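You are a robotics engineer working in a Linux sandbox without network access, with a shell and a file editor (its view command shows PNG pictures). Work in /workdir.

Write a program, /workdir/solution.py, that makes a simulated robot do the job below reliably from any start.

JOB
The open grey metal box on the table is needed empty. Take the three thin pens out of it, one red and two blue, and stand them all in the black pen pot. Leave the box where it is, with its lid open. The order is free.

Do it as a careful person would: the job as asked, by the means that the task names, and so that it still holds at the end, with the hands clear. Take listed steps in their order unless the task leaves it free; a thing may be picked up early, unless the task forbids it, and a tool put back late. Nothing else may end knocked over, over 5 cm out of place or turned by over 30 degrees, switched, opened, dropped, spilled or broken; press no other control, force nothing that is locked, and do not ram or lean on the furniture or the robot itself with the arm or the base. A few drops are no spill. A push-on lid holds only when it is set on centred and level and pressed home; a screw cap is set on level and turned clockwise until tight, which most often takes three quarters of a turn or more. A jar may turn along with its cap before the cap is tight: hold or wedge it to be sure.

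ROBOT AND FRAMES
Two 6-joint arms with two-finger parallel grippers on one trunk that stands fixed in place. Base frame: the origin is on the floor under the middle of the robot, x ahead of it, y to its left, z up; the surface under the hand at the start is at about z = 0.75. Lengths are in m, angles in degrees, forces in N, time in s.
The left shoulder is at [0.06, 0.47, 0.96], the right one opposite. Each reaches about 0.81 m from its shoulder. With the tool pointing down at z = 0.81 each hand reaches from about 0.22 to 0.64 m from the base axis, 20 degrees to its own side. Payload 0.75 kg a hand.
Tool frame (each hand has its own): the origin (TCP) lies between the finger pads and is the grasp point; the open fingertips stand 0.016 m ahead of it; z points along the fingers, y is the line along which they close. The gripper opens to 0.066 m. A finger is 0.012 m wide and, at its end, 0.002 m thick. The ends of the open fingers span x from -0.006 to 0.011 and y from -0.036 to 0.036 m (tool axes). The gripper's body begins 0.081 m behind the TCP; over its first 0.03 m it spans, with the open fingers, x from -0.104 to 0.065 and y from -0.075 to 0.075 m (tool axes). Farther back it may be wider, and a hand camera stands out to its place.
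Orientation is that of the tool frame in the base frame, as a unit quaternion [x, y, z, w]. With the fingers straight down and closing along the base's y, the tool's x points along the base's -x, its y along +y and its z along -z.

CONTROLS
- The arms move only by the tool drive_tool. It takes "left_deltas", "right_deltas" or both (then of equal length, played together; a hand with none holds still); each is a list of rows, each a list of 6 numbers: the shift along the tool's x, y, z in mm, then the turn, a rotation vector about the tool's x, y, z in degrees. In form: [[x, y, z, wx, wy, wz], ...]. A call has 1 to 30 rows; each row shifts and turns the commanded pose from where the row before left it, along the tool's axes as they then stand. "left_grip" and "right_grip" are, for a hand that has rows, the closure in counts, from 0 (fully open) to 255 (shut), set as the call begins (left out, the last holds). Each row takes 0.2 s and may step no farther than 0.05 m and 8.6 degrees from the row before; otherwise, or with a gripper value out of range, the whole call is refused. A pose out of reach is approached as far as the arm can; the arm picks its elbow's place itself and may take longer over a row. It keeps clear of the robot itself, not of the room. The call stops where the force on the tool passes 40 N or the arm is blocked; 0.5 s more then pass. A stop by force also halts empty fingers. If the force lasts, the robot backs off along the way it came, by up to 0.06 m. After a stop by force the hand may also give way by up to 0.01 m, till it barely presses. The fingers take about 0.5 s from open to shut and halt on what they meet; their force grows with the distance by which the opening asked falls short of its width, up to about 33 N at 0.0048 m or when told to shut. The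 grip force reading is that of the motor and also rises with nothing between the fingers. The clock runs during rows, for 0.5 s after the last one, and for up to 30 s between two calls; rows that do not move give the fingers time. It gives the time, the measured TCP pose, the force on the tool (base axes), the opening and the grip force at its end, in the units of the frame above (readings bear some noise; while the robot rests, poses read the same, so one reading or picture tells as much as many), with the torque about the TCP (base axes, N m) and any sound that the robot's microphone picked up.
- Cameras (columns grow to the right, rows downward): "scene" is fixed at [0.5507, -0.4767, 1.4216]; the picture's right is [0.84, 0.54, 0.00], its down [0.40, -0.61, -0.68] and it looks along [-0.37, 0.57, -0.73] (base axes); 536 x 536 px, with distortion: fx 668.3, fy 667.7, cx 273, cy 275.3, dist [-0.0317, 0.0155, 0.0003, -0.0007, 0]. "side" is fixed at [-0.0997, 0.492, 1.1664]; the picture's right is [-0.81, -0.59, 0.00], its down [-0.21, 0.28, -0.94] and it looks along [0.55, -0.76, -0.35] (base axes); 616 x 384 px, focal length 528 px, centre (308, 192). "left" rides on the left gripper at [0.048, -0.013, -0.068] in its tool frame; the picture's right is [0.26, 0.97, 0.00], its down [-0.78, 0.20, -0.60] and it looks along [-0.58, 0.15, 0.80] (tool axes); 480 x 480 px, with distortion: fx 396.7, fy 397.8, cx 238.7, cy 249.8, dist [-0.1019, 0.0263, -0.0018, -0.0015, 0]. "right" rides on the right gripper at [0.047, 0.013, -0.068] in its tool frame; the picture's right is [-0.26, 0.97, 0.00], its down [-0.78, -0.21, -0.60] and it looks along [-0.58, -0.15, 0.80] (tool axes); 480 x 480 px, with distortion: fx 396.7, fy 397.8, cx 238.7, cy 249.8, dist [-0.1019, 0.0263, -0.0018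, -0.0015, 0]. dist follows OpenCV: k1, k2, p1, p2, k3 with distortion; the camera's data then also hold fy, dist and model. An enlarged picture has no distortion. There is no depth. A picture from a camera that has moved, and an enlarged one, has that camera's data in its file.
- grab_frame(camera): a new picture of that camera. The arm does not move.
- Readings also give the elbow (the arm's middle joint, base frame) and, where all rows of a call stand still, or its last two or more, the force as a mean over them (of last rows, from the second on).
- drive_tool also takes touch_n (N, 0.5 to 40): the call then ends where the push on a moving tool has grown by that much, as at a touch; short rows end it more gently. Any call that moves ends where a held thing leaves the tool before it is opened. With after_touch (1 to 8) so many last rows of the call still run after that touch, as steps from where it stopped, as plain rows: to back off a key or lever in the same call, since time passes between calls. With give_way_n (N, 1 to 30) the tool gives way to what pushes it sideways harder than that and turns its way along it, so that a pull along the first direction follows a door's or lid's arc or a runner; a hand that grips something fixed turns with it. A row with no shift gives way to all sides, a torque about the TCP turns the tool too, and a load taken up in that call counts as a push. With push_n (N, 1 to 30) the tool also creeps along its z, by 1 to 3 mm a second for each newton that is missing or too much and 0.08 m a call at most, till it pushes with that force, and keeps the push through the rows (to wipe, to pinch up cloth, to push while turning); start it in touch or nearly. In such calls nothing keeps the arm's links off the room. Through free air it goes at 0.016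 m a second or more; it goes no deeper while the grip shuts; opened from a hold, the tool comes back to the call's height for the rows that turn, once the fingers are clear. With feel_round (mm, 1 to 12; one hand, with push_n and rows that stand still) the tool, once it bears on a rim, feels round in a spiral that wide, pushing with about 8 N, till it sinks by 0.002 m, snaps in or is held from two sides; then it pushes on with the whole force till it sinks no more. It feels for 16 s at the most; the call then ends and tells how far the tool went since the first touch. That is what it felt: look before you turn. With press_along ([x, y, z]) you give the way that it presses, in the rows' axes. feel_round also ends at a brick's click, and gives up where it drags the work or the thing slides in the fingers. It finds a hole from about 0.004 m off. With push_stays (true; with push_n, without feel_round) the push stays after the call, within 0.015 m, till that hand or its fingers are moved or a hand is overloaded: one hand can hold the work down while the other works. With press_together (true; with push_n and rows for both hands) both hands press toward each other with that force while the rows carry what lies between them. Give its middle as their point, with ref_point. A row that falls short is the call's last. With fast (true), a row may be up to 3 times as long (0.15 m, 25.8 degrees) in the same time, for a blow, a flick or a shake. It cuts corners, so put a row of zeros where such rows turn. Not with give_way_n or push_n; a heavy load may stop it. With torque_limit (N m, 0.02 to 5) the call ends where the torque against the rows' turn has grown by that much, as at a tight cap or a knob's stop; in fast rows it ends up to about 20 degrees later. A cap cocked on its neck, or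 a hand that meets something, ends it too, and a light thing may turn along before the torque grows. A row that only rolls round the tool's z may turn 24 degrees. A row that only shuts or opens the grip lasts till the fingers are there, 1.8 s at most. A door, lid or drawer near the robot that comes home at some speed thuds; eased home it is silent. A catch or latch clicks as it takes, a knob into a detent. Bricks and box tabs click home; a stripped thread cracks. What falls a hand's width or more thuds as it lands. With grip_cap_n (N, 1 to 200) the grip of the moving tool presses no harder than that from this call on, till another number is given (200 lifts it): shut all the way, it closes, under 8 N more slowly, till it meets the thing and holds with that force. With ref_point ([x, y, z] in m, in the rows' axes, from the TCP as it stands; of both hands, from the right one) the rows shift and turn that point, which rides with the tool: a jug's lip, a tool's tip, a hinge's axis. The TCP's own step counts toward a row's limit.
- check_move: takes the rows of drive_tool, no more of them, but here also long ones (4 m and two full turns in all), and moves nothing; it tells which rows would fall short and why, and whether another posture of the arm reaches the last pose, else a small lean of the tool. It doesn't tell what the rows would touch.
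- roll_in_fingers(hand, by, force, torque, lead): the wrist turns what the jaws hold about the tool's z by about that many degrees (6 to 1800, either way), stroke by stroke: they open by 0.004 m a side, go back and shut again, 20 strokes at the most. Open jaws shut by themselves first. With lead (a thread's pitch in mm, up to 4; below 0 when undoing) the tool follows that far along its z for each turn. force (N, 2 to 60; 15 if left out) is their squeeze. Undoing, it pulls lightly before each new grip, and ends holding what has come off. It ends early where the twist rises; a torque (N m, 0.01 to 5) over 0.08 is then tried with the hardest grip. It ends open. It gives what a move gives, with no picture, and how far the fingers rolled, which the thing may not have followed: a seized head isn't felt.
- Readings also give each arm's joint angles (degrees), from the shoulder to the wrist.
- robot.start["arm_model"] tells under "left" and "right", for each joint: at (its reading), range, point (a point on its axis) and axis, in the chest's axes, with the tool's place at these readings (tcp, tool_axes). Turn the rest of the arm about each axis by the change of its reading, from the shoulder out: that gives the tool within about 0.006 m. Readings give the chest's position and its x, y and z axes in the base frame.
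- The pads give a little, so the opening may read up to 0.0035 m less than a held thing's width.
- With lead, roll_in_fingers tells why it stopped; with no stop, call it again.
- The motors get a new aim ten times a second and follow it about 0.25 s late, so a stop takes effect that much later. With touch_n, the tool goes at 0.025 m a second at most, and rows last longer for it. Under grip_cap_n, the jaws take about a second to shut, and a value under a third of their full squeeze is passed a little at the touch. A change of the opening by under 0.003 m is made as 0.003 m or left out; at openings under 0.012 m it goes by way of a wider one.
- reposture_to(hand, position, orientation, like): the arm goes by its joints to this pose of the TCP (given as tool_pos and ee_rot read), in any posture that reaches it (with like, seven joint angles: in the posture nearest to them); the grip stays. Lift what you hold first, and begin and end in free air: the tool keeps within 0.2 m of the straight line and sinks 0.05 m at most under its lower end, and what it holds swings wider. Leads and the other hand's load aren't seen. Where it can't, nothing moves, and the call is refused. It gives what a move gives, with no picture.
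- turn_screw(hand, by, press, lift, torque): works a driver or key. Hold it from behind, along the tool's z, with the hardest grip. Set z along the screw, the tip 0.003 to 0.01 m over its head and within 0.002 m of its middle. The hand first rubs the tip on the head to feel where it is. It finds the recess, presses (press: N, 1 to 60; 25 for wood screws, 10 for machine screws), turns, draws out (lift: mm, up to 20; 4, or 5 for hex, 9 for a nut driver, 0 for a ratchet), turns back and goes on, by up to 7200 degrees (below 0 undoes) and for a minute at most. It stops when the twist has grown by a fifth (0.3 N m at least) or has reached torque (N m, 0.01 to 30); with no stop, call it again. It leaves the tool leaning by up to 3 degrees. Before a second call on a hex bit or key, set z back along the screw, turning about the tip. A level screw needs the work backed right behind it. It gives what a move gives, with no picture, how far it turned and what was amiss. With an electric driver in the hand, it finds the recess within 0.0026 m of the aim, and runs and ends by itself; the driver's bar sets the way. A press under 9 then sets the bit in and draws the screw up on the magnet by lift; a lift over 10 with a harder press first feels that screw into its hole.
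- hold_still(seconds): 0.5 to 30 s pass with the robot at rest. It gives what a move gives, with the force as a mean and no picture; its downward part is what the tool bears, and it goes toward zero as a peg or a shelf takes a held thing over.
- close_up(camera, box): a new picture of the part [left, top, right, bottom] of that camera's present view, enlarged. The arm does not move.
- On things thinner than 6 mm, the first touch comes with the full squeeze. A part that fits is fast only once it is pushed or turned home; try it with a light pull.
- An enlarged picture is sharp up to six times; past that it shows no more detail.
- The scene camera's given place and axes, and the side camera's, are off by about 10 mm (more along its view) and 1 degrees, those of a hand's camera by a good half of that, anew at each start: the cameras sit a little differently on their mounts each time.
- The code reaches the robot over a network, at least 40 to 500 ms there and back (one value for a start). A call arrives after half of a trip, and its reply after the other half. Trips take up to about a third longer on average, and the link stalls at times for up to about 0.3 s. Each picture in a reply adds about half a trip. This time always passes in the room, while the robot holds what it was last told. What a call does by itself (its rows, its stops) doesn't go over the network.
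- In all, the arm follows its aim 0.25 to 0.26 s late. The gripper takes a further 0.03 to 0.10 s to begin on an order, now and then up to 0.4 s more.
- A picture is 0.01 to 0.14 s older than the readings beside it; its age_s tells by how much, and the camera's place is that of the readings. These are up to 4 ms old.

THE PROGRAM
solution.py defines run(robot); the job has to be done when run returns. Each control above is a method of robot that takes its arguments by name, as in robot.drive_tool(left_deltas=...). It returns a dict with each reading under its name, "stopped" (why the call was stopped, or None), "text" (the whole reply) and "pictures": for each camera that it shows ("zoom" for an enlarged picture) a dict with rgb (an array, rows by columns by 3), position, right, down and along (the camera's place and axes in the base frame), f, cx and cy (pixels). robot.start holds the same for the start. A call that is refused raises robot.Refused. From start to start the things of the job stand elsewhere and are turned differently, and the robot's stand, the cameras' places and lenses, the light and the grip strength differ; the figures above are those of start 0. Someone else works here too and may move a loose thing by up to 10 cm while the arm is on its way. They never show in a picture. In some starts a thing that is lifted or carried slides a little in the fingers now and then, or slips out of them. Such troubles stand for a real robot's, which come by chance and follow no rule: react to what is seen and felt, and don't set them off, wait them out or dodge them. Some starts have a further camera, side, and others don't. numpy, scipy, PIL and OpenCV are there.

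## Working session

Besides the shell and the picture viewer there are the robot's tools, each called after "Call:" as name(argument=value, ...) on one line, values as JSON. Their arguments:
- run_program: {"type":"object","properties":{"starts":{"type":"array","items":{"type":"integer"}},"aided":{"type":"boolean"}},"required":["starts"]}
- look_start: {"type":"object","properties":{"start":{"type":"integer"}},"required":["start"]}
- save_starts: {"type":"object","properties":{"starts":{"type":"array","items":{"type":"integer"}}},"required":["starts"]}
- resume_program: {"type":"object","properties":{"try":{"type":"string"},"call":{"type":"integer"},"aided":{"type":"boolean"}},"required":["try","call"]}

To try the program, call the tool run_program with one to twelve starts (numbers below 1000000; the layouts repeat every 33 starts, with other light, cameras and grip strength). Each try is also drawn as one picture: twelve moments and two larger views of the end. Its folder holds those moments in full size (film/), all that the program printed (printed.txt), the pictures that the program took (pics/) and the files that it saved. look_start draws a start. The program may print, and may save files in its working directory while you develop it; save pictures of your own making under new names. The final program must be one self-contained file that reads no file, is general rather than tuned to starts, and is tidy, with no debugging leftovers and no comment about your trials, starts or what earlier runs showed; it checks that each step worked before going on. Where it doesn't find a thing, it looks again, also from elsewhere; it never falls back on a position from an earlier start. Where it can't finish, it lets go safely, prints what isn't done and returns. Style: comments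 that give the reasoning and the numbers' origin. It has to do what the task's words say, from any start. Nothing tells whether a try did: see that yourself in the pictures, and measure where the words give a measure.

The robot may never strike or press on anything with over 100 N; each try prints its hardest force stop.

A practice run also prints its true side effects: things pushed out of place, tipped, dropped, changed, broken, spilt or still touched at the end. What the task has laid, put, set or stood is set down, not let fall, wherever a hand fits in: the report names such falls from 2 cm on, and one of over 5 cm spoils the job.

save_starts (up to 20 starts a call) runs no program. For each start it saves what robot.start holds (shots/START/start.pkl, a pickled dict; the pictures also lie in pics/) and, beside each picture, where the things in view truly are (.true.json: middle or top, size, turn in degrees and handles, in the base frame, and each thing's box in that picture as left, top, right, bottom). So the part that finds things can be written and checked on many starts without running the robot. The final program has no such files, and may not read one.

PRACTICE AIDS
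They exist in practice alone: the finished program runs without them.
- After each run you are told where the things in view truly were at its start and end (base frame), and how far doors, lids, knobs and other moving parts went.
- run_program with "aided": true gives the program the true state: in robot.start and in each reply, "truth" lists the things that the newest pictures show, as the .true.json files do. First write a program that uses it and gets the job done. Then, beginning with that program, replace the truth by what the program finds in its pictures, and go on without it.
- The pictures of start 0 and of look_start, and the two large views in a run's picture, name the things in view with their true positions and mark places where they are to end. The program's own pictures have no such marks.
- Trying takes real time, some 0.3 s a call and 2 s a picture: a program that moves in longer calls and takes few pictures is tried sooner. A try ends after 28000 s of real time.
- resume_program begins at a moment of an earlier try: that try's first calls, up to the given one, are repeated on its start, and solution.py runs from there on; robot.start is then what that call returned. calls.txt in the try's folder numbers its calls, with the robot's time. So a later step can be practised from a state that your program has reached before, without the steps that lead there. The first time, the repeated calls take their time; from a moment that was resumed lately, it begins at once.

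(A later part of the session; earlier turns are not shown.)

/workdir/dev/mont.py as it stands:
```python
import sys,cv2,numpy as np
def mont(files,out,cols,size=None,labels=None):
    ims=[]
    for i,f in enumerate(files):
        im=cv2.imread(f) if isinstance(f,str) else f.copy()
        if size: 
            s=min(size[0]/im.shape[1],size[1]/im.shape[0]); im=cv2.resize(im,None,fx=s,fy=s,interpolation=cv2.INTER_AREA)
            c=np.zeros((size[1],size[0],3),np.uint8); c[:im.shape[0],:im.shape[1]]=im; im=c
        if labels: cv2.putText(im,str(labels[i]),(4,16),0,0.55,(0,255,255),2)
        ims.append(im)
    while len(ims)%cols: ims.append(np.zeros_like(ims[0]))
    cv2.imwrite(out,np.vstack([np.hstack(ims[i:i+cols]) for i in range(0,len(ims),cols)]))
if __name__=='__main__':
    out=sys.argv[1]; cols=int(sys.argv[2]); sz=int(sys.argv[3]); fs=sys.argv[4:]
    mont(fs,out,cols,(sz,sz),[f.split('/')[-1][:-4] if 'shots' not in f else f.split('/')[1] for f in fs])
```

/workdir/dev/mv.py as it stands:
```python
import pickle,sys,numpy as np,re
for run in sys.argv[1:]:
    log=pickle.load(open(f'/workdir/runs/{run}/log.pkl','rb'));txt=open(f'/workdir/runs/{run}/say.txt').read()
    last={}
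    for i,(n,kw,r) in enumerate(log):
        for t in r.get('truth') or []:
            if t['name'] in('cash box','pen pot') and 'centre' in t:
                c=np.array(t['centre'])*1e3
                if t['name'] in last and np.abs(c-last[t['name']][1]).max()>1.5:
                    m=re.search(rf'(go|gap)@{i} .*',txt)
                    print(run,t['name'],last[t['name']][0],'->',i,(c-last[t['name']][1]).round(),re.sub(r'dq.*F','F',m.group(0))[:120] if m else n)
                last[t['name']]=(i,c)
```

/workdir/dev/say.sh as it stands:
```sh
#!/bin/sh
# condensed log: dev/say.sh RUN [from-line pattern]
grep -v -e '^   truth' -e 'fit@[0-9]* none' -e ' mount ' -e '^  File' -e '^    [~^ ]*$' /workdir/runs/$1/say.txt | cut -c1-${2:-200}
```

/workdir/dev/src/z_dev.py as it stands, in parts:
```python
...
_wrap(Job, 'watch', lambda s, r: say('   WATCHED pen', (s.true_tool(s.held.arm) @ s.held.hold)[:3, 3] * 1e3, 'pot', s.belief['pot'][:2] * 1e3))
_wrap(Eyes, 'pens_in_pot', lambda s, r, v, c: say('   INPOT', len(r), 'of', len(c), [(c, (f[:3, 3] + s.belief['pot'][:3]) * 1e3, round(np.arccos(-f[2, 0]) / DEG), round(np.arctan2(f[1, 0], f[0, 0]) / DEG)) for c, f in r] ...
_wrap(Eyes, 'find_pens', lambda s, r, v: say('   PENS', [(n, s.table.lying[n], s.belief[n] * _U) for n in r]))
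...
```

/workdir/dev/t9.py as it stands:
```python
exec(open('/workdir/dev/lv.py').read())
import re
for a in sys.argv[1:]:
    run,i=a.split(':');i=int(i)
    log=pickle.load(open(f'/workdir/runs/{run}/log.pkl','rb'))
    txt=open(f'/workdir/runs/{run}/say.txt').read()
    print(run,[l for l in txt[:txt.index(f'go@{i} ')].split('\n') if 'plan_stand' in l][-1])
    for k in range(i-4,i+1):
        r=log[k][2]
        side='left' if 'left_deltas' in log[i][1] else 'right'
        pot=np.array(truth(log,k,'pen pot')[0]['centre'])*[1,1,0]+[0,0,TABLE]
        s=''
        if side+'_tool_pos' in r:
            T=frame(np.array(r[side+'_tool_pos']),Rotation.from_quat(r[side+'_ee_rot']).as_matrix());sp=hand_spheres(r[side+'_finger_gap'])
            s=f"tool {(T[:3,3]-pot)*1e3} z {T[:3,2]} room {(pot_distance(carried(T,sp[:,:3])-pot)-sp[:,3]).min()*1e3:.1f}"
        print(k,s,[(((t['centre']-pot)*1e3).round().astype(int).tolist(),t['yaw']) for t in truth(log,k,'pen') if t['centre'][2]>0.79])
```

Call:
run_program(starts=[14,15,16,17,18,19,20,21,26,32], aided=true)

```text
start 14: the program ran to its end; ended at 278 s after 126 calls; force stops 0; side effects: none; picture: runs/016_start14/film.png
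truly, at the start (base frame, m): pen middle [0.45, -0.06, 0.759], turned 0.0 degrees; pen pot top [0.326, -0.249, 0.754], turned 147.0 degrees; pen middle [0.45, -0.01, 0.759], turned 0.0 degrees; pen middle [0.45, 0.04, 0.759], turned 0.0 degrees; pen pot middle [0.326, -0.249, 0.799], turned 147.0 degrees; cash box hook middle [0.359, 0.079, 0.782], turned to 70.0 degrees (shut 0.0, open 70.0); cash box lid middle [0.58, -0.01, 0.883], turned to 105.0 degrees (shut 0.0, open 105.0); cash box middle [0.452, -0.01, 0.776], turned -90.0 degrees; small flat parcel middle [0.626, -0.395, 0.761], turned -108.0 degrees; long flat parcel middle [0.686, -0.407, 0.814], turned -54.0 degrees
truly, at the end (base frame, m): pen middle [0.324, -0.244, 0.813], turned -51.0 degrees; pen pot top [0.326, -0.249, 0.754], turned 147.0 degrees; pen middle [0.306, -0.24, 0.821], turned -60.0 degrees; pen middle [0.347, -0.225, 0.829], turned 117.0 degrees; pen pot middle [0.326, -0.249, 0.799], turned 147.0 degrees; cash box middle [0.452, -0.01, 0.776], turned -90.0 degrees; cash box lid middle [0.581, -0.01, 0.883], turned to 105.0 degrees (shut 0.0, open 105.0); cash box hook middle [0.359, 0.079, 0.782], turned to 70.0 degrees (shut 0.0, open 70.0); small flat parcel middle [0.626, -0.395, 0.761], turned -108.0 degrees; long flat parcel middle [0.686, -0.407, 0.814], turned -54.0 degrees
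truly, parts that move: cash box hook turns from 0 (shut) to 70 (open) degrees: 70 at the start, 70 to 70 on the way, 70 at the end; cash box lid turns from 0 (shut) to 105 (open) degrees: 105 at the start, 105 to 105 on the way, 105 at the end
), 'of', len(c), [(c, (f[:3, 3] + s.belief['pot'][:3]) * 1e3, round(np.arccos(-f[2, 0]) / DEG), round(np.arctan2(f[1, 0], f[0, 0]) / DEG)) for c, f in r]))
                                                                                ~~~^^^
TypeError: object of type 'itertools.chain' has no len()

calls 126 clock 278 real 352 r-0/8.8/-0.6 r7/9.1/-0.8 l-1/11.4/-2.5 [1, 2, 1]

start 15: the program ran to its end; ended at 518 s after 203 calls; force stops 0; side effects: none; picture: runs/016_start15/film.png
truly, at the start (base frame, m): pen middle [0.385, 0.1, 0.759], turned 0.0 degrees; pen pot top [0.265, -0.068, 0.754], turned 163.0 degrees; pen middle [0.385, 0.15, 0.759], turned 0.0 degrees; pen middle [0.385, 0.2, 0.759], turned 0.0 degrees; pen pot middle [0.265, -0.068, 0.799], turned 163.0 degrees; cash box lid middle [0.515, 0.15, 0.883], turned to 105.0 degrees (shut 0.0, open 105.0); cash box middle [0.387, 0.15, 0.776], turned -90.0 degrees; cash box hook middle [0.294, 0.239, 0.782], turned to 70.0 degrees (shut 0.0, open 70.0)
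truly, at the end (base frame, m): pen middle [0.275, -0.077, 0.814], turned 69.0 degrees; pen pot top [0.265, -0.068, 0.754], turned 163.0 degrees; pen middle [0.251, -0.07, 0.814], turned 77.0 degrees; pen middle [0.266, -0.073, 0.813], turned 69.0 degrees; cash box hook middle [0.295, 0.239, 0.782], turned to 70.0 degrees (shut 0.0, open 70.0); cash box lid middle [0.516, 0.15, 0.883], turned to 105.0 degrees (shut 0.0, open 105.0); cash box middle [0.387, 0.15, 0.776], turned -90.0 degrees
truly, parts that move: cash box lid turns from 0 (shut) to 105 (open) degrees: 105 at the start, 105 to 105 on the way, 105 at the end; cash box hook turns from 0 (shut) to 70 (open) degrees: 70 at the start, 70 to 70 on the way, 70 at the end
calls 203 clock 518 real 584 l1/11.5/-2.7 l4/11.5/-1.2 l4/11.5/-2.5 [1, 0, 4] ['30:LOST', '49:LOST', '125:the pen is not where it was', '134:the pen is not where it was', '141:the pen is not where it was', '148:the pen is not where it was', '155:the pen is not where it was', '162:the pen is not where it was']

start 16: the program ran to its end; ended at 241 s after 117 calls; force stops 0; side effects: none; picture: runs/016_start16/film.png
truly, at the start (base frame, m): pen middle [0.45, -0.122, 0.759], turned 0.0 degrees; pen pot top [0.436, -0.344, 0.754], turned 115.0 degrees; pen middle [0.45, -0.072, 0.759], turned 0.0 degrees; pen middle [0.45, -0.022, 0.759], turned 0.0 degrees; pen pot middle [0.436, -0.344, 0.799], turned 115.0 degrees; cash box hook middle [0.359, 0.017, 0.782], turned to 70.0 degrees (shut 0.0, open 70.0); small flat parcel middle [0.626, -0.394, 0.761], turned -108.0 degrees; long flat parcel middle [0.686, -0.406, 0.814], turned -54.0 degrees; cash box middle [0.452, -0.072, 0.776], turned -90.0 degrees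; cash box lid middle [0.58, -0.072, 0.883], turned to 105.0 degrees (shut 0.0, open 105.0); red basket middle [0.71, -0.46, 0.81], turned -90.0 degrees; square parcel middle [0.648, -0.581, 0.77], turned -95.0 degrees; thin stick parcel middle [0.693, -0.522, 0.766], turned -18.0 degrees; big parcel middle [0.77, -0.407, 0.786], turned -90.0 degrees; tiny parcel middle [0.734, -0.585, 0.761], turned -1.0 degrees
truly, at the end (base frame, m): pen middle [0.444, -0.345, 0.813], turned 135.0 degrees; pen pot top [0.438, -0.343, 0.754], turned 116.0 degrees; pen middle [0.435, -0.355, 0.814], turned 143.0 degrees; pen middle [0.457, -0.336, 0.817], turned 122.0 degrees; pen pot middle [0.438, -0.343, 0.799], turned 116.0 degrees; long flat parcel middle [0.686, -0.406, 0.814], turned -54.0 degrees; small flat parcel middle [0.626, -0.394, 0.761], turned -108.0 degrees; red basket middle [0.71, -0.46, 0.81], turned -90.0 degrees; square parcel middle [0.648, -0.581, 0.77], turned -95.0 degrees; thin stick parcel middle [0.693, -0.522, 0.766], turned -18.0 degrees; cash box lid middle [0.581, -0.072, 0.883], turned to 105.0 degrees (shut 0.0, open 105.0)
truly, parts that move: cash box hook turns from 0 (shut) to 70 (open) degrees: 70 at the start, 70 to 70 on the way, 70 at the end; cash box lid turns from 0 (shut) to 105 (open) degrees: 105 at the start, 105 to 105 on the way, 105 at the end
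calls 117 clock 240 real 303 r0/11.2/-0.9 r-3/10.9/-0.5 r4/9.0/-1.1 [3, 5, 3]

start 17: the program ran to its end; ended at 266 s after 127 calls; force stops 0; side effects: none; picture: runs/016_start17/film.png
truly, at the start (base frame, m): pen middle [0.427, 0.1, 0.759], turned 0.0 degrees; pen pot top [0.413, -0.136, 0.754], turned 118.0 degrees; pen middle [0.427, 0.15, 0.759], turned 0.0 degrees; pen middle [0.427, 0.2, 0.759], turned 0.0 degrees; cash box lid middle [0.557, 0.15, 0.883], turned to 105.0 degrees (shut 0.0, open 105.0); pen pot middle [0.413, -0.136, 0.799], turned 118.0 degrees; cash box hook middle [0.336, 0.239, 0.782], turned to 70.0 degrees (shut 0.0, open 70.0); cash box middle [0.429, 0.15, 0.776], turned -90.0 degrees
truly, at the end (base frame, m): pen middle [0.411, -0.144, 0.813], turned 125.0 degrees; pen pot top [0.413, -0.136, 0.754], turned 118.0 degrees; pen middle [0.438, -0.137, 0.82], turned 114.0 degrees; pen middle [0.42, -0.136, 0.813], turned 125.0 degrees; cash box lid middle [0.558, 0.15, 0.883], turned to 105.0 degrees (shut 0.0, open 105.0); cash box hook middle [0.336, 0.239, 0.782], turned to 70.0 degrees (shut 0.0, open 70.0)
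truly, parts that move: cash box lid turns from 0 (shut) to 105 (open) degrees: 105 at the start, 105 to 105 on the way, 105 at the end; cash box hook turns from 0 (shut) to 70 (open) degrees: 70 at the start, 70 to 70 on the way, 70 at the end
calls 127 clock 266 real 349 l-2/11.3/-0.8 l-1/11.3/-1.8 l2/11.3/1.1 [0, 2, 1]

start 18: the program ran to its end; ended at 266 s after 116 calls; force stops 0; side effects: none; picture: runs/016_start18/film.png
truly, at the start (base frame, m): pen middle [0.45, 0.181, 0.759], turned 0.0 degrees; pen pot top [0.38, -0.128, 0.754], turned 135.0 degrees; pen middle [0.45, 0.231, 0.759], turned 0.0 degrees; pen middle [0.45, 0.281, 0.759], turned 0.0 degrees; cash box hook middle [0.359, 0.32, 0.782], turned to 70.0 degrees (shut 0.0, open 70.0); cash box lid middle [0.58, 0.231, 0.883], turned to 105.0 degrees (shut 0.0, open 105.0); cash box middle [0.452, 0.231, 0.776], turned -90.0 degrees; pen pot middle [0.38, -0.128, 0.799], turned 135.0 degrees
truly, at the end (base frame, m): pen middle [0.372, -0.135, 0.813], turned 98.0 degrees; pen pot top [0.38, -0.128, 0.754], turned 135.0 degrees; pen middle [0.396, -0.13, 0.815], turned 99.0 degrees; pen middle [0.383, -0.133, 0.813], turned 103.0 degrees; cash box hook middle [0.36, 0.321, 0.782], turned to 70.0 degrees (shut 0.0, open 70.0); cash box lid middle [0.581, 0.231, 0.883], turned to 105.0 degrees (shut 0.0, open 105.0); pen pot middle [0.38, -0.128, 0.799], turned 135.0 degrees
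truly, parts that move: cash box hook turns from 0 (shut) to 70 (open) degrees: 70 at the start, 70 to 70 on the way, 70 at the end; cash box lid turns from 0 (shut) to 105 (open) degrees: 105 at the start, 105 to 105 on the way, 105 at the end
calls 116 clock 266 real 340 l1/11.2/-0.1 l2/12.0/-0.6 l-2/11.5/-1.1 [2, 2, 1]

start 19: the program ran to its end; ended at 251 s after 116 calls; force stops 0; side effects: none; picture: runs/016_start19/film.png
truly, at the start (base frame, m): pen middle [0.432, 0.0, 0.759], turned 0.0 degrees; pen pot top [0.31, -0.202, 0.754], turned -111.0 degrees; pen middle [0.432, 0.05, 0.759], turned 0.0 degrees; pen middle [0.432, 0.1, 0.759], turned 0.0 degrees; cash box hook middle [0.341, 0.139, 0.782], turned to 70.0 degrees (shut 0.0, open 70.0); pen pot middle [0.31, -0.202, 0.799], turned -111.0 degrees; cash box lid middle [0.562, 0.05, 0.883], turned to 105.0 degrees (shut 0.0, open 105.0); cash box middle [0.434, 0.05, 0.776], turned -90.0 degrees
truly, at the end (base frame, m): pen middle [0.305, -0.19, 0.813], turned -5.0 degrees; pen pot top [0.31, -0.202, 0.754], turned -111.0 degrees; pen middle [0.317, -0.191, 0.813], turned -63.0 degrees; pen middle [0.305, -0.207, 0.813], turned 79.0 degrees; pen pot middle [0.31, -0.202, 0.799], turned -111.0 degrees; small flat parcel middle [0.676, -0.445, 0.761], turned -108.0 degrees; long flat parcel middle [0.736, -0.457, 0.814], turned -54.0 degrees; red basket middle [0.76, -0.51, 0.81], turned -90.0 degrees
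truly, parts that move: cash box hook turns from 0 (shut) to 70 (open) degrees: 70 at the start, 70 to 70 on the way, 70 at the end; cash box lid turns from 0 (shut) to 105 (open) degrees: 105 at the start, 105 to 105 on the way, 105 at the end
calls 116 clock 251 real 320 l-1/11.5/-1.8 r3/9.0/0.0 r11/9.0/0.0 [-2, 1, 1]

start 20: the program ran to its end; ended at 352 s after 166 calls; force stops 0; side effects: none; picture: runs/016_start20/film.png
truly, at the start (base frame, m): pen middle [0.5, -0.077, 0.759], turned 0.0 degrees; pen pot top [0.562, -0.218, 0.754], turned -119.0 degrees; pen middle [0.5, -0.027, 0.759], turned 0.0 degrees; pen middle [0.5, 0.023, 0.759], turned 0.0 degrees; cash box hook middle [0.409, 0.062, 0.782], turned to 70.0 degrees (shut 0.0, open 70.0); pen pot middle [0.562, -0.218, 0.799], turned -119.0 degrees; cash box middle [0.502, -0.027, 0.776], turned -90.0 degrees; cash box lid middle [0.63, -0.027, 0.883], turned to 105.0 degrees (shut 0.0, open 105.0); small flat parcel middle [0.676, -0.444, 0.761], turned -108.0 degrees
truly, at the end (base frame, m): pen middle [0.566, -0.213, 0.813], turned -88.0 degrees; pen pot top [0.562, -0.218, 0.754], turned -119.0 degrees; pen middle [0.556, -0.215, 0.813], turned -83.0 degrees; pen middle [0.543, -0.202, 0.822], turned -90.0 degrees
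truly, parts that move: cash box hook turns from 0 (shut) to 70 (open) degrees: 70 at the start, 70 to 70 on the way, 70 at the end; cash box lid turns from 0 (shut) to 105 (open) degrees: 105 at the start, 105 to 105 on the way, 105 at the end
calls 166 clock 352 real 421 r1/9.0/-1.9 r8/12.0/2.4 r17/9.0/-2.0 [90, 3, 4, 3] ['40:something is in the way in the pot', '77:LOST', '94:LOST']

start 21: the program ran to its end; ended at 316 s after 135 calls; force stops 0; side effects: none; picture: runs/016_start21/film.png
truly, at the start (base frame, m): pen middle [0.369, 0.0, 0.759], turned 0.0 degrees; pen pot top [0.384, -0.318, 0.754], turned -67.0 degrees; pen middle [0.369, 0.05, 0.759], turned 0.0 degrees; pen middle [0.369, 0.1, 0.759], turned 0.0 degrees; cash box lid middle [0.499, 0.05, 0.883], turned to 105.0 degrees (shut 0.0, open 105.0); cash box hook middle [0.278, 0.139, 0.782], turned to 70.0 degrees (shut 0.0, open 70.0); cash box middle [0.371, 0.05, 0.776], turned -90.0 degrees; pen pot middle [0.384, -0.318, 0.799], turned -67.0 degrees; small flat parcel middle [0.626, -0.445, 0.761], turned -108.0 degrees
truly, at the end (base frame, m): pen middle [0.392, -0.321, 0.814], turned 149.0 degrees; pen pot top [0.389, -0.311, 0.754], turned -68.0 degrees; pen middle [0.413, -0.305, 0.819], turned 113.0 degrees; pen middle [0.369, -0.321, 0.817], turned 105.0 degrees; pen pot middle [0.389, -0.311, 0.799], turned -68.0 degrees; small flat parcel middle [0.626, -0.445, 0.761], turned -108.0 degrees; long flat parcel middle [0.686, -0.457, 0.814], turned -54.0 degrees
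truly, parts that move: cash box lid turns from 0 (shut) to 105 (open) degrees: 105 at the start, 105 to 105 on the way, 105 at the end; cash box hook turns from 0 (shut) to 70 (open) degrees: 70 at the start, 70 to 70 on the way, 70 at the end
calls 135 clock 315 real 371 r1/9.1/-0.2 r6/9.4/2.4 r14/9.1/-0.3 [2, 1, 2] ['62:LOST']

start 26: the program ran to its end; ended at 269 s after 119 calls; force stops 0; side effects: none; picture: runs/016_start26/film.png
truly, at the start (base frame, m): pen middle [0.519, 0.0, 0.759], turned 0.0 degrees; pen pot top [0.516, -0.194, 0.754], turned -118.0 degrees; pen middle [0.519, 0.05, 0.759], turned 0.0 degrees; pen middle [0.519, 0.1, 0.759], turned 0.0 degrees; cash box hook middle [0.428, 0.139, 0.782], turned to 70.0 degrees (shut 0.0, open 70.0); cash box middle [0.521, 0.05, 0.776], turned -90.0 degrees; cash box lid middle [0.649, 0.05, 0.883], turned to 105.0 degrees (shut 0.0, open 105.0); pen pot middle [0.516, -0.194, 0.799], turned -118.0 degrees
truly, at the end (base frame, m): pen middle [0.52, -0.196, 0.813], turned -177.0 degrees; pen pot top [0.516, -0.194, 0.754], turned -118.0 degrees; pen middle [0.522, -0.181, 0.814], turned 175.0 degrees; pen middle [0.5, 0.07, 0.758], turned -67.0 degrees; pen pot middle [0.516, -0.194, 0.799], turned -118.0 degrees; cash box lid middle [0.649, 0.05, 0.883], turned to 105.0 degrees (shut 0.0, open 105.0); cash box middle [0.52, 0.05, 0.776], turned -90.0 degrees; small flat parcel middle [0.626, -0.445, 0.761], turned -108.0 degrees; long flat parcel middle [0.686, -0.457, 0.814], turned -54.0 degrees; cash box hook middle [0.428, 0.139, 0.782], turned to 70.0 degrees (shut 0.0, open 70.0); big parcel middle [0.77, -0.457, 0.786], turned -90.0 degrees; red basket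 middle [0.71, -0.51, 0.81], turned -90.0 degrees
truly, parts that move: cash box hook turns from 0 (shut) to 70 (open) degrees: 70 at the start, 70 to 70 on the way, 70 at the end; cash box lid turns from 0 (shut) to 105 (open) degrees: 105 at the start, 105 to 105 on the way, 105 at the end
), 'of', len(c), [(c, (f[:3, 3] + s.belief['pot'][:3]) * 1e3, round(np.arccos(-f[2, 0]) / DEG), round(np.arctan2(f[1, 0], f[0, 0]) / DEG)) for c, f in r]))
                                                                                ~~~^^^
TypeError: object of type 'itertools.chain' has no len()

calls 119 clock 269 real 358 r9/8.9/-1.1 r17/9.2/0.0 l-18/8.9/-1.5 [2, 2] ['109:no hand can take a pen']

start 32: the program ran to its end; ended at 597 s after 260 calls; force stops 0; side effects: none; picture: runs/016_start32/film.png
truly, at the start (base frame, m): pen middle [0.531, 0.05, 0.759], turned 0.0 degrees; pen pot top [0.615, -0.123, 0.754], turned -2.0 degrees; pen middle [0.531, 0.1, 0.759], turned 0.0 degrees; pen middle [0.531, 0.15, 0.759], turned 0.0 degrees; cash box hook middle [0.44, 0.189, 0.782], turned to 70.0 degrees (shut 0.0, open 70.0); pen pot middle [0.615, -0.123, 0.799], turned -2.0 degrees; cash box middle [0.533, 0.1, 0.776], turned -90.0 degrees; cash box lid middle [0.661, 0.1, 0.883], turned to 105.0 degrees (shut 0.0, open 105.0)
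truly, at the end (base frame, m): pen middle [0.625, -0.105, 0.82], turned -84.0 degrees; pen pot top [0.615, -0.123, 0.754], turned -2.0 degrees; pen middle [0.63, -0.12, 0.814], turned -105.0 degrees; pen middle [0.607, -0.115, 0.813], turned -103.0 degrees
truly, parts that move: cash box hook turns from 0 (shut) to 70 (open) degrees: 70 at the start, 70 to 70 on the way, 70 at the end; cash box lid turns from 0 (shut) to 105 (open) degrees: 105 at the start, 105 to 105 on the way, 105 at the end
calls 260 clock 597 real 675 l-4/11.6/-3.1 r2/9.0/-1.0 l-7/11.6/-2.2 r2/9.0/-1.2 l-3/8.6/-1.5 r1/11.3/-0.9 [6, 28, 3] ['91:LOST', '199:LOST', '218:LOST']
```

```bash
cd /workdir; sed -i "s/len(r), 'of', len(c), /len(r), 'of', len(s.table.standing), /" dev/src/z_dev.py; for r in runs/014_* runs/015_* runs/016_*; do grep -B1 -A1 'STOPPED' $r/say.txt | grep -e 'go@' -e gap@ | cut -c1-70 | tr '\n' ' ' | sed "s|^|$r |; s/$/\n/"; done | cut -c1-330; dev/say.sh 016_start20 190 | grep -B14 -A12 -m1 TROUBLE | sed 's/dq.*F /F /'
```

```text
runs/014_start5    gap@28 left 0 -> 0.0114    go@29 left n6 p [453.6 152.2 852.4] err [-1.3  0.7 -1.2] dq [-0.2 - 
runs/015_start9    gap@25 left 0 -> 0.0112    go@26 left n6 p [403.2 192.1 840.8] err [ -1.7   4.5 -11.6] dq [-0. 
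runs/016_start15    gap@29 left 0 -> 0.0115    go@30 left n6 p [347.2 198.7 824.8] err [  2.6  -1.5 -25.7] dq [ 0.    gap@48 left 0 -> 0.0118    go@49 left n6 p [346.3 149.  852.7] err [ 0.7  0.3 -0. ] dq [-0.1 - 
runs/016_start20    gap@76 right 0 -> 0.0088    go@77 right n6 p [456.  -27.7 843.6] err [-0.3 -1.1 -8.4] dq [ 0.      gap@93 right 0 -> 0.0108    go@94 right n6 p [446.2 -22.8 821.9] err [ -0.4   0.7 -29.6] dq [ 0 
runs/016_start21    gap@61 right 0 -> 0.0088    go@62 right n6 p [324.8  46.3 843.2] err [  0.7  -1.  -11.5] dq [-0 
runs/016_start32    gap@90 left 0 -> 0.0113    go@91 left n6 p [507.9  98.6 825. ] err [  0.1  -0.6 -28.6] dq [ 0.    gap@198 right 0 -> 0.0118    go@199 right n6 p [438.  -80.8 834.3] err [  1.6  -0.8 -16.4] dq [-    gap@217 right 0 -> 0.0118    go@218 right n6 p [437.4 -73.2 826.7] err [  0.2  -1.1 -23.4] dq [- 
   fit@35 scene dark step sc 27.3 sh 1.00 chi 0.2 cam [-1.3 -1.4 16.5  0.8  0.2  0.3] obj [ 562.7 -212.9  750.     0.    -0.     3.6]
   fit@35 scene dark step sc 18.1 sh 0.85 chi 1.0 cam [-1.1 -1.8 16.4  0.8  0.2  0.5] obj [-2.3  2.  -0.9  3.1  1.2 -1.2]
   fit@36 side dark step sc 7.6 sh 0.49 chi 0.3 cam [-1.4  2.1  0.6  0.1 -0.  -0. ] obj [ 564.7 -214.1  750.     0.    -0.     3.6]
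   fit@36 side dark step sc 8.4 sh 0.51 chi 0.4 cam [-0.1  0.2  1.1 -0.3 -0.3 -0. ] obj [ 569.4 -220.8  750.     0.    -0.     3.9]
   fit@36 side dark step sc 13.5 sh 0.70 chi 0.3 cam [ 1.  -1.1  0.2  0.  -0.2 -0. ] obj [-2.5  2.7 -0.6  2.9  1.2 -1.1]
   fit@37 left dark step sc 7.9 sh 0.52 chi 1.5 cam [-0.   0.  -1.   5.1 -0.5 -0. ] obj [ 564.1 -213.5  750.     0.    -0.     3.4]
   fit@37 left dark step sc 7.5 sh 0.52 chi 2.0 cam [-0.4  0.4  1.9  5.4 -3.6 -0.6] obj [ 587.2 -238.6  750.     0.    -0.     4.6]
   fit@37 left dark step sc 11.9 sh 0.68 chi 1.3 cam [-0.   0.9 -1.2  4.3  0.8  0.9] obj [-2.5  2.6 -0.5  2.8  1.2 -1.1]
   WATCHED pen [ 573.9 -207.1  977.9] pot [ 564.1 -213.9]
   plan_stand [-180.7   19.1   -0.8  -16.8   -3.5] cost 0.08
   go@38 right n2 p [ 580.3 -217.9 1014.9] err [-0.2  0.2  1.4] F [15.7, 13.1, -1.4] gap 0
   go@39 right n5 p [ 578.2 -220.   955.1] err [ 1.5 -1.1  8.6] F [2.2, 2.9, 5.5] gap 0.00
   go@40 right n1 p [ 578.3 -220.2  954.9] err [ 0.1 -0.2 -0.2] F [-0.3, 1.2, 0.8] gap 0.0
   LOWERED short 90.4
[40] TROUBLE something is in the way in the pot
[40 t=92] recover 
   go@41 right n5 p [ 576.6 -221.6 1022.3] err [-1.7 -1.4  2.3] F [-0.6, -0.6, -9.8] gap 0
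[41 t=94] put_away 
   fit@42 right dark step sc 7.1 sh 0.72 chi 1.1 cam [ 0.   0.1 -0.   0.   0.   0. ] obj [-2.8 -0.9  1.5 -0.   1.3  1.5]
   plan_stand [255.6  18.3   1.3   1.7 -16.1] cost 0.21
[42 t=94] stand 
   go@44 right n49 p [ 566.2 -201.9 1013.1] err [-2.  -2.2  2.9] F [-18.6, -5.7, -0.8] gap 0.009
   fit@45 right dark step sc 8.0 sh 0.78 chi 0.6 cam [ 0. -0.  0. -0. -0. -0.] obj [-1.4  0.2 -1.1  0.   1.7  0.6]
   fit@46 scene dark step sc 27.6 sh 1.00 chi 0.1 cam [-1.2 -2.  16.2  0.8  0.2  0.4] obj [ 564.  -213.9  750.     0.    -0.     3.6]
   fit@46 scene dark step sc 17.9 sh 0.88 chi 1.9 cam [-2.5 -0.4 16.2  0.8  0.2  0.4] obj [ 6.3 -4.7  3.   1.4  3.6 -2. ]
   fit@47 side dark step sc 7.2 sh 0.50 chi 1.2 cam [ 1.9 -1.1 -1.3 -0.4  0.3 -0. ] obj [ 561.6 -212.7  749.9    0.    -0.     4. ]
   fit@47 side dark step sc 7.9 sh 0.49 chi 0.3 cam [ 0.1 -0.8  0.6  0.1 -0.2 -0.1] obj [ 568.6 -220.8  750.     0.    -0.     3.6]
```

```bash
cd /workdir; dev/say.sh 016_start26 190 | sed 's/dq.*F /F /' | awk '/\[7[0-9] t/{p=1} p' | grep -v -e gap@ | cut -c1-170 | head -70
```

```text
(no output)
```

```bash
cd /workdir; dev/say.sh 016_start26 400 | sed 's/dq.*F /F /' | grep -v -e gap@ -e fit@ -e go@ | tail -28 | cut -c1-200; echo; dev/say.sh 016_start32 400 | sed 's/dq.*F /F /' | grep -B12 -A14 'short 2[0-9]' | grep -v fit@ | cut -c1-200
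```

```text
[97 t=213] put_away 
   plan_stand [158.2  12.6  19.9 -25.5  -1.2] cost 120.36
[98 t=213] lay_down 
   LOWERED short 23.4
[106 t=231] survey 
   PENS [('pen 0', 'blue', array([501.8,  66. , 759. ,  -0. ,   0.1, -66.3]))]
[109] TROUBLE no hand can take a pen
[109 t=238] recover 
[109 t=238] survey 
   PENS [('pen 0', 'blue', array([501.8,  66. , 759. ,   0. ,   0.1, -66.4]))]
   PENS []
   PENS [('pen 0', 'blue', array([502.7,  66.5, 759. ,  -0. ,   0.1, -66.5]))]
   PENS [('pen 0', 'blue', array([504. ,  69. , 759. ,   0. ,  -0. , -68.7]))]
   PENS [('pen 0', 'blue', array([501.6,  68.9, 759.2,   0. ,  -0.1, -66.7]))]
   PENS [('pen 0', 'blue', array([499.7,  66.4, 759.1,   0. ,   0.1, -66.8]))]
Traceback (most recent call last):
TypeError: object of type 'itertools.chain' has no len()


   go@110 left n6 p [503.3  51.9 838.3] err [ -0.6   1.1 -14.6] F [1.6, -3.2, -8.3] gap 0.0116
[110 t=266] put_away 
   plan_stand [134.7   0.   -4.  -17.4  19.2] cost 119.02
[111 t=266] lay_down 
   go@112 left n12 p [454.8 -72.9 847.9] err [ 1.5  2.4 -3.4] F [-13.5, 23.9, 1.7] gap 0.0116
   go@113 left n4 p [453.7 -79.  792.8] err [1.7 0.8 1.8] F [-12.1, 21.3, 5.7] gap 0.0116
   go@114 left n2 p [453.4 -81.3 778.5] err [ 1.4 -1.6  3.5] F [-0.6, 1.9, 4.9] gap 0.0116
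   go@115 left n1 p [453.9 -80.1 770. ] err [ 1.9 -0.4  2. ] F [1.6, -3.1, 4.5] gap 0.0116
   go@116 left n1 p [454.  -80.3 768.2] err [ 2.  -0.6  7.2] F [-7.8, 14.1, 11.5] gap 0.0117
   go@117 left n1 p [455.5 -83.  768.3] err [ 3.5 -3.3 14.3] F [-11.2, 18.6, 12.4] gap 0.0117
   go@118 left n1 p [455.9 -83.7 768.4] err [ 0.4 -0.7  0.1] F [-11.0, 19.4, 5.1] gap 0.0116
   LOWERED short 21.4
   gap@119 left 0.032 -> 0.0314
   go@120 left n9 p [391.7 -38.1 876.2] err [ 0.6  0.9 -2.2] F [10.0, -18.2, -5.8] gap 0.0316
[120 t=282] survey 
   go@122 left n36 p [ 291.3  405.8 1126.4] err [-5.7  2.4  5.8] F [9.0, 0.1, 6.6] gap 0.0316
   gap@123 left 0.066 -> 0.0656
   PENS [('pen 0', 'red', array([529. ,  98.4, 759.1,  -0. ,  -0. ,  -2.3])), ('pen 1', 'blue', array([476.1, -86.6, 755. ,   0. ,   0. , -19.4]))]
   plan_pick right pen 1 False [ 18.7 -50.    1.9] cost 0.20
--
   WATCHED pen [ 627.6 -114.4  980.9] pot [ 613.9 -120. ]
   plan_stand [-115.2   10.3    3.    11.6  -14.9] cost 0.36
   go@144 right n2 p [ 620.5 -119.2 1013.6] err [ 4.2 -2.5  1.5] F [-17.6, -8.0, -3.2] gap 0.009
   go@145 right n5 p [ 612.8 -117.6  935. ] err [ -6.2   2.4 -10.1] F [4.5, 2.6, 5.5] gap 0.009
   go@146 right n1 p [ 619.4 -119.3  924.5] err [-0.4  1.8 -0.8] F [-16.3, -7.0, 2.8] gap 0.009
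   go@147 right n2 p [ 615.9 -121.8  894.1] err [ -4.7   0.3 -11.2] F [5.6, 1.5, 3.3] gap 0.009
   go@148 right n1 p [ 620.8 -120.8  886.1] err [-0.6  2.3  0.8] F [-19.1, -7.7, 4.5] gap 0.009
   go@149 right n2 p [ 623.6 -119.3  890.5] err [ 1.4  4.9 27.1] F [11.0, 4.7, 25.6] gap 0.009
   go@150 right n1 p [ 622.1 -118.9  891. ] err [-1.5  0.4  0.5] F [17.1, 7.1, 11.3] gap 0.009
   LOWERED short 27.6
   gap@152 right 0.024 -> 0.024
   go@153 right n2 p [ 614.6 -127.3  908.2] err [-2.7 -0.9 -3.1] F [18.5, 8.9, -5.5] gap 0.024
   go@154 right n7 p [ 573.7 -200.9  963.5] err [-3.8  0.5 -0.6] F [17.4, 6.3, -4.5] gap 0.024
   gap@155 right 0.066 -> 0.0655
--
   go@172 left n6 p [506.3  98.1 838.8] err [ -2.    2.9 -14.6] F [1.8, 0.5, -8.4] gap 0.0086
[172 t=396] put_away 
   plan_stand [129.3   1.4  -2.8 -26.    4.9] cost 123.45
[173 t=396] lay_down 
   go@174 left n15 p [459.3 -78.8 844.7] err [-2.8  3.4 -5.9] F [-11.8, 21.4, 1.3] gap 0.0086
   go@175 left n4 p [464.3 -87.3 792.3] err [ 3.3 -1.9  1.7] F [-11.6, 20.4, 6.2] gap 0.0086
   go@176 left n2 p [462.3 -87.2 778.8] err [ 1.3 -1.8  4.2] F [3.5, -5.5, 3.8] gap 0.0086
   go@177 left n1 p [460.  -87.3 769.2] err [-1.  -1.9  1.6] F [-6.9, 12.6, 4.7] gap 0.0086
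   go@178 left n1 p [459.9 -87.3 767.7] err [-1.1 -1.9  7.1] F [-12.6, 21.6, 9.0] gap 0.0089
   go@179 left n1 p [462.6 -89.7 768. ] err [ 1.6 -4.3 14.4] F [-4.9, 6.4, 10.3] gap 0.0089
   go@180 left n1 p [463.5 -89.8 767.9] err [ 0.9 -0.1 -0.1] F [-3.6, 5.6, 2.8] gap 0.0089
   LOWERED short 21.3
   gap@181 left 0.032 -> 0.0315
   go@182 left n9 p [395.4 -38.3 874.5] err [1.4 1.1 2.4] F [10.2, -16.3, -5.5] gap 0.0319
[182 t=413] survey 
   go@184 left n40 p [ 253.2  411.4 1128.5] err [-3.9 -1.4  6.7] F [9.1, 0.2, 5.3] gap 0.0319
   gap@185 left 0.066 -> 0.0659
   PENS [('pen 0', 'red', array([475.4, -93.2, 755. ,   0. ,   0. , -25.8]))]
   plan_pick right pen 0 False [ 16.5 -50.    4.5] cost 0.31
   CHOSE right pen 0 red [475.4 -93.2 755.    0.    0.  -25.8] [ 16.5 -50.    4.5]
[186 t=425] pick 
```

```bash
cd /workdir; dev/say.sh 016_start15 400 | sed 's/dq.*F /F /' | awk '/\[1[01][0-9] t/{p=1} p' | grep -v -e gap@ -e go@ | cut -c1-150 | head -40; python dev/mv.py 016_start21
```

```text
[100 t=232] stand 
   fit@103 left red step sc 20.7 sh 0.97 chi 0.4 cam [-0. -0.  0. -0. -0. -0.] obj [ 0.7  0.4 -0.6  0.  -0.4  0. ]
   fit@104 scene dark step sc 27.0 sh 0.79 chi 0.5 cam [ -8.7  -9.2 -11.7  -0.4   1.1  -0.8] obj [266.8 -66.5 749.7  -0.1   0.    1.7]
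   fit@104 scene dark step sc 27.1 sh 0.79 chi 0.3 cam [ -8.7  -9.2 -11.6  -0.4   1.1  -0.9] obj [266.8 -66.5 749.7  -0.1   0.    1.1]
   fit@104 scene red step sc 13.9 sh 0.74 chi 1.3 cam [ -8.9  -9.7 -11.6  -0.4   1.1  -0.9] obj [ 2.3  5.3 -6.2 -1.6  1.6  0.7]
   fit@105 side dark step sc 28.5 sh 0.87 chi 0.7 cam [-2.7 -3.4 -3.1  0.6  1.  -0.4] obj [266.4 -67.  749.7  -0.1   0.    1.7]
   fit@105 side red step sc 4.6 sh 0.56 chi 2.9 cam [-4.1 -3.  -3.2  0.6  0.8 -0.5] obj [13.3 10.4  5.5 -2.2  2.5  1.7]
   fit@106 right dark step sc 31.3 sh 0.86 chi 0.2 cam [ 0.8  4.2  6.7  5.8 -2.2 -0.6] obj [266.4 -67.1 749.7  -0.1   0.    1.7]
   fit@106 right red step sc 12.6 sh 0.81 chi 3.1 cam [ 0.4  3.9  6.5  5.8 -2.2 -0.2] obj [14.3 10.9  6.9 -2.1  2.5  1.5]
   WATCHED pen [267.5 -62.1 974. ] pot [263.9 -67.3]
   plan_stand [-273.4   11.8   -1.   -14.9   13.6] cost 1.17
   LOWERED short -0.0
   fit@114 scene dark step sc 25.0 sh 0.76 chi 0.3 cam [-10.3 -11.6 -11.5  -0.5   1.2  -1.1] obj [263.8 -67.4 749.5  -0.1   0.    1.9]
   fit@114 scene dark step sc 24.6 sh 0.75 chi 0.2 cam [-10.4 -11.5 -11.5  -0.5   1.1  -1.1] obj [263.7 -67.5 749.5  -0.1   0.    1. ]
   fit@119 left dark step sc 32.6 sh 0.92 chi 1.5 cam [13.4  7.8  3.4 -1.1  1.   4.1] obj [261.4 -66.2 749.6  -0.1   0.    2.1]
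   fit@119 left dark step sc 10.6 sh 0.66 chi 1.7 cam [13.2  8.   3.4 -1.1  1.   3.8] obj [263.9 -59.1 810.8  -0.   67.6 -78.8]
   fit@119 left dark step sc 7.3 sh 0.60 chi 2.3 cam [12.3  9.1  3.3 -1.1  1.   4.2] obj [261.8 -70.1 812.1   0.   63.9 -80.5]
   fit@119 left dark step sc 7.0 sh 0.67 chi 3.3 cam [13.4  8.7  3.3 -1.1  1.   2.9] obj [259.9 -71.9 811.9  -0.   54.7  69.2]
   fit@119 left dark step sc 11.6 sh 0.67 chi 1.3 cam [13.1  8.   3.4 -1.1  1.   3.5] obj [260.8 -72.8 811.6  -0.   54.6  70.2]
   fit@119 left dark step sc 13.3 sh 0.71 chi 0.9 cam [13.1  7.7  3.4 -1.1  1.   4.2] obj [262.3 -73.2 811.5   0.   54.6  71.3]
   fit@119 left dark step sc 9.8 sh 0.72 chi 2.9 cam [13.1  7.8  3.4 -1.1  1.   5. ] obj [263.8 -72.8 811.5   0.   54.6  72.4]
   fit@119 left dark step sc 12.2 sh 0.74 chi 2.2 cam [13.5  8.1  3.5 -1.1  1.   4.4] obj [261.9 -69.1 823.3   0.   98.1 165.2]
   fit@119 left dark step sc 6.5 sh 0.59 chi 2.6 cam [13.2  8.3  3.6 -1.   1.   4.6] obj [ 262.1  -68.5  823.     0.    97.5 -169.7]
   fit@119 left dark step sc 8.4 sh 0.63 chi 2.3 cam [14.   8.4  3.1 -1.1  1.1  3.6] obj [260.7 -67.1 825.7   0.   81.8 -42.5]
   fit@119 left dark step sc 12.5 sh 0.69 chi 1.2 cam [13.5  8.5  3.4 -1.1  1.   3.7] obj [260.3 -68.8 823.7  -0.   80.8 -21.9]
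   fit@119 left dark step sc 14.3 sh 0.74 chi 0.9 cam [12.9  8.2  3.5 -1.1  1.   4.1] obj [260.8 -69.1 823.3   0.   81.2 -17.8]
   fit@119 left dark step sc 9.4 sh 0.60 chi 1.1 cam [12.9  7.7  3.4 -1.1  1.   4.2] obj [261.2 -67.8 823.4   0.   81.1  21.9]
   fit@119 left dark step sc 10.8 sh 0.72 chi 2.6 cam [13.2  6.9  3.3 -1.1  1.   4.3] obj [262.4 -63.2 823.7   0.   63.9  67.3]
   fit@119 left dark step sc 12.0 sh 0.73 chi 2.3 cam [13.9  7.9  3.4 -1.1  1.   4. ] obj [261.3 -69.4 823.6  -0.   98.4 155. ]
   fit@119 left red step sc 3.7 sh 0.44 chi 1.4 cam [14.6  7.5  3.4 -1.1  1.   4.5] obj [251.6 -57.1 811.4  -0.   62.4 -88.6]
   fit@119 left red step sc 12.0 sh 0.75 chi 2.4 cam [13.5  8.3  3.4 -1.1  1.   4.9] obj [250.5 -65.5 812.    0.   49.9 -92.6]
   fit@119 left red step sc 10.1 sh 0.82 chi 3.6 cam [14.9  8.3  3.4 -1.1  1.   3.4] obj [247.5 -70.3 811.7   0.   56.8  77.5]
   fit@119 left red step sc 15.2 sh 0.82 chi 1.7 cam [14.5  7.7  3.4 -1.1  1.   4.1] obj [248.4 -71.5 811.3  -0.   56.5  78.4]
   fit@119 left red step sc 15.9 sh 0.83 chi 1.4 cam [14.5  7.3  3.4 -1.1  1.   4.9] obj [249.8 -72.  811.2  -0.   56.3  79.3]
   fit@119 left red step sc 12.2 sh 0.83 chi 3.1 cam [14.5  7.5  3.5 -1.1  1.   5.7] obj [251.3 -72.  811.1  -0.   56.3  80.1]
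   fit@119 left red step sc 8.6 sh 0.66 chi 2.2 cam [14.8  6.6  3.4 -1.1  1.   4.9] obj [251.6 -58.5 823.2   0.   92.4 165.2]
   fit@119 left red step sc 9.2 sh 0.68 chi 2.1 cam [14.9  7.7  3.3 -1.1  1.   4.8] obj [ 250.4  -65.1  824.3    0.    93.7 -136.8]
   fit@119 left red step sc 11.0 sh 0.74 chi 1.9 cam [14.7  8.7  3.5 -1.1  1.   4.7] obj [249.2 -71.  823.6   0.   73.2 -90.4]
   fit@119 left red step sc 8.6 sh 0.60 chi 1.3 cam [14.5  7.9  3.3 -1.1  1.   4.5] obj [249.3 -66.2 824.3  -0.   87.2 -40.2]
   fit@119 left red step sc 9.0 sh 0.61 chi 1.2 cam [14.3  7.7  3.4 -1.1  1.   4.6] obj [249.3 -66.5 823.8   0.   87.7  -4.3]
016_start21 pen pot 94 -> 95 [5. 6. 0.] go@95 right n1 p [ 414.3 -301.   865.5] err [4.1 5.8 0.6] F [-8.6, -9.9, 6.7] gap 0.0094
```

```bash
cd /workdir; grep -e PENS -e INPOT -e TROUBLE -e CHOSE runs/016_start15/say.txt | tail -22 | cut -c1-170; python dev/t9.py 016_start32:152 016_start14:117| cut -c1-200; ls runs/016_start15/v1[12]*.jpg runs/016_start14/v1[12]*.jpg| tr '\n' ' '
```

```text
   PENS [('pen 1', 'blue', array([385.2,  95.3, 759. ,   0. ,  -0. ,  -2.7]))]
[134] TROUBLE the pen is not where it was
   PENS [('pen 0', 'blue', array([344.5, 100.7, 759. ,   0. ,   0. , 179.4]))]
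   CHOSE right pen 0 blue [344.5 100.7 759.    0.    0.  179.4] [ -5.7  -9.9 -18. ]
   PENS [('pen 1', 'blue', array([383.4, 103.7, 759. ,   0. ,  -0. ,  -1.5]))]
[141] TROUBLE the pen is not where it was
   PENS [('pen 0', 'blue', array([344.3, 101.1, 759. ,   0. ,  -0. , 179.4]))]
   CHOSE left pen 0 blue [344.3 101.1 759.    0.   -0.  179.4] [ 2.6 -6.2 -2.6]
   PENS []
[148] TROUBLE the pen is not where it was
   PENS [('pen 0', 'blue', array([343.8, 101.4, 759. ,  -0. ,  -0. , 179.4]))]
   CHOSE right pen 0 blue [343.8 101.4 759.   -0.   -0.  179.4] [-11.1 -14.9 -17. ]
   PENS [('pen 1', 'blue', array([383.8, 105. , 759. ,   0. ,  -0. ,  -3.1]))]
[155] TROUBLE the pen is not where it was
   PENS [('pen 0', 'blue', array([343.4, 101.6, 759. ,  -0. ,  -0. , 179.4]))]
   CHOSE right pen 0 blue [343.4 101.6 759.   -0.   -0.  179.4] [ -5.4  -9.8 -18.1]
   PENS [('pen 1', 'blue', array([383.1, 101.3, 759. ,   0. ,  -0. ,  -3.4]))]
[162] TROUBLE the pen is not where it was
   PENS [('pen 0', 'blue', array([343. , 102.1, 759. ,  -0. ,  -0. , 179.4]))]
   PENS [('pen 0', 'blue', array([385. , 101. , 759.1,  -0. ,   0. ,  -0.3]))]
   CHOSE left pen 0 blue [385.  101.  759.1  -0.    0.   -0.3] [ 13.8 -47.7   4.2]
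   INPOT 3 of 3 [('blue', array([265.3, -57.3, 811.9]), 36, -143), ('red', array([247.1, -66.5, 812.3]), 33, 78), ('blue', array([267.8, -74.6, 812.8]), 40, -127)]
runs/016_start14/v110.jpg runs/016_start14/v115.jpg runs/016_start14/v119.jpg runs/016_start14/v120.jpg runs/016_start14/v121.jpg runs/016_start14/v122.jpg runs/016_start14/v124.jpg runs/016_start14/v126.jpg runs/016_start15/v114.jpg runs/016_start15/v119.jpg runs/016_start15/v123.jpg runs/016_start15/v125.jpg runs/016_start15/v129.jpg Traceback (most recent call last):
  File "/workdir/dev/t9.py", line 7, in <module>
    print(run,[l for l in txt[:txt.index(f'go@{i} ')].split('\n') if 'plan_stand' in l][-1])
                               ~~~~~~~~~^^^^^^^^^^^^
ValueError: substring not found
```

```bash
cd /workdir; python dev/t9.py 016_start32:150 016_start14:113 | cut -c1-200;  grep -e INPOT runs/016_start32/say.txt | head -2 | cut -c1-200; python dev/mont.py /tmp/m.png 3 480 runs/016_start14/v115.jpg runs/016_start32/v156.jpg runs/016_start32/v151.jpg; dev/say.sh 016_start32 170 | grep -B10 -A1 'go@144' | grep -v go@ | cut -c1-150
```

```text
016_start32    plan_stand [-115.2   10.3    3.    11.6  -14.9] cost 0.36
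146 tool [  4.4   3.7 174.5] z [ 0.4  0.7 -0.6] room 66.0 [([12, -2, 132], -106.0), ([-1, 7, 62], -115.0)]
147 tool [  0.9   1.2 144.1] z [ 0.4  0.7 -0.6] room 39.0 [([8, -5, 100], -111.0), ([-1, 7, 62], -115.0)]
148 tool [  5.8   2.2 136.1] z [ 0.4  0.7 -0.6] room 30.0 [([14, -4, 92], -106.0), ([-1, 7, 62], -115.0)]
149 tool [  8.6   3.7 140.5] z [ 0.4  0.7 -0.5] room 33.0 [([18, -2, 97], -94.0), ([-1, 7, 62], -115.0)]
150 tool [  7.1   4.1 141. ] z [ 0.4  0.7 -0.5] room 34.0 [([18, -2, 97], -89.0), ([-1, 7, 62], -115.0)]
016_start14    plan_stand [102.3   4.6   4.6  10.9  26. ] cost 2.36
109  [([-2, 5, 63], -52.0), ([-20, 9, 71], -60.0), ([20, 23, 79], 146.0)]
110  [([-2, 5, 63], -52.0), ([-20, 9, 71], -60.0), ([20, 23, 79], 146.0)]
111 tool [ 22.9  35.9 116.9] z [ 0.2 -0.9 -0.3] room 10.4 [([-2, 5, 63], -51.0), ([-20, 9, 71], -60.0), ([21, 24, 79], 117.0)]
112 tool [ 21.1  45.3 130.2] z [ 0.2 -0.9 -0.3] room 24.1 [([-2, 5, 63], -51.0), ([-20, 9, 71], -60.0), ([21, 24, 79], 117.0)]
113 tool [  2.2 140.  166.3] z [ 0.2 -0.9 -0.3] room 101.5 [([-2, 5, 63], -51.0), ([-20, 9, 71], -60.0), ([21, 24, 79], 117.0)]
   INPOT 1 of 1 [('blue', array([ 610.7, -107.4,  811.8]), 35, -113)]
   INPOT 2 of 2 [('blue', array([ 605.8, -107.9,  811.3]), 34, -102), ('blue', array([622.7, -95.1, 811.7]), 25, -86)]
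   fit@141 scene dark step sc 23.0 sh 0.85 chi 0.2 cam [-1.9 -6.5  0.4 -1.1  0.1 -0.4] obj [ 614.5 -119.8  749.8    0.1   -0.    -0. ]
   fit@141 scene dark step sc 17.6 sh 0.86 chi 1.5 cam [-2.  -6.3  0.4 -1.1  0.1 -0.5] obj [ 1.8  0.6  5.8  0.5 -0.8  0.4]
   fit@142 side dark step sc 10.0 sh 0.53 chi 0.3 cam [ 4.6 -6.4 -4.6 -0.2  0.2 -0.1] obj [ 613.9 -119.7  749.8    0.1   -0.    -0.1]
   fit@142 side dark step sc 10.1 sh 0.53 chi 0.2 cam [ 4.6 -6.5 -4.8 -0.2  0.1 -0.1] obj [ 613.1 -118.8  749.8    0.1   -0.     0.4]
   fit@142 side dark step sc 13.3 sh 0.72 chi 1.1 cam [ 6.3 -8.6 -5.1 -0.3  0.3 -0. ] obj [ 1.7  0.   5.7  0.7 -0.8  0.3]
   fit@143 left dark step sc 16.7 sh 0.66 chi 1.3 cam [-0.5  3.1  4.6 -2.4  1.2  2.9] obj [ 613.7 -120.1  749.8    0.1   -0.    -0.1]
   fit@143 left dark step sc 17.1 sh 0.66 chi 1.1 cam [ 0.3  0.5  3.9 -2.6  1.   1. ] obj [ 599.5 -135.9  749.8    0.    -0.    -0.2]
   fit@143 left dark step sc 16.6 sh 0.80 chi 0.6 cam [-1.3  4.5  5.7 -2.4  1.2  2.9] obj [ 1.9 -0.9  5.4  0.7 -0.8  0.3]
   WATCHED pen [ 627.6 -114.4  980.9] pot [ 613.9 -120. ]
   plan_stand [-115.2   10.3    3.    11.6  -14.9] cost 0.36
```

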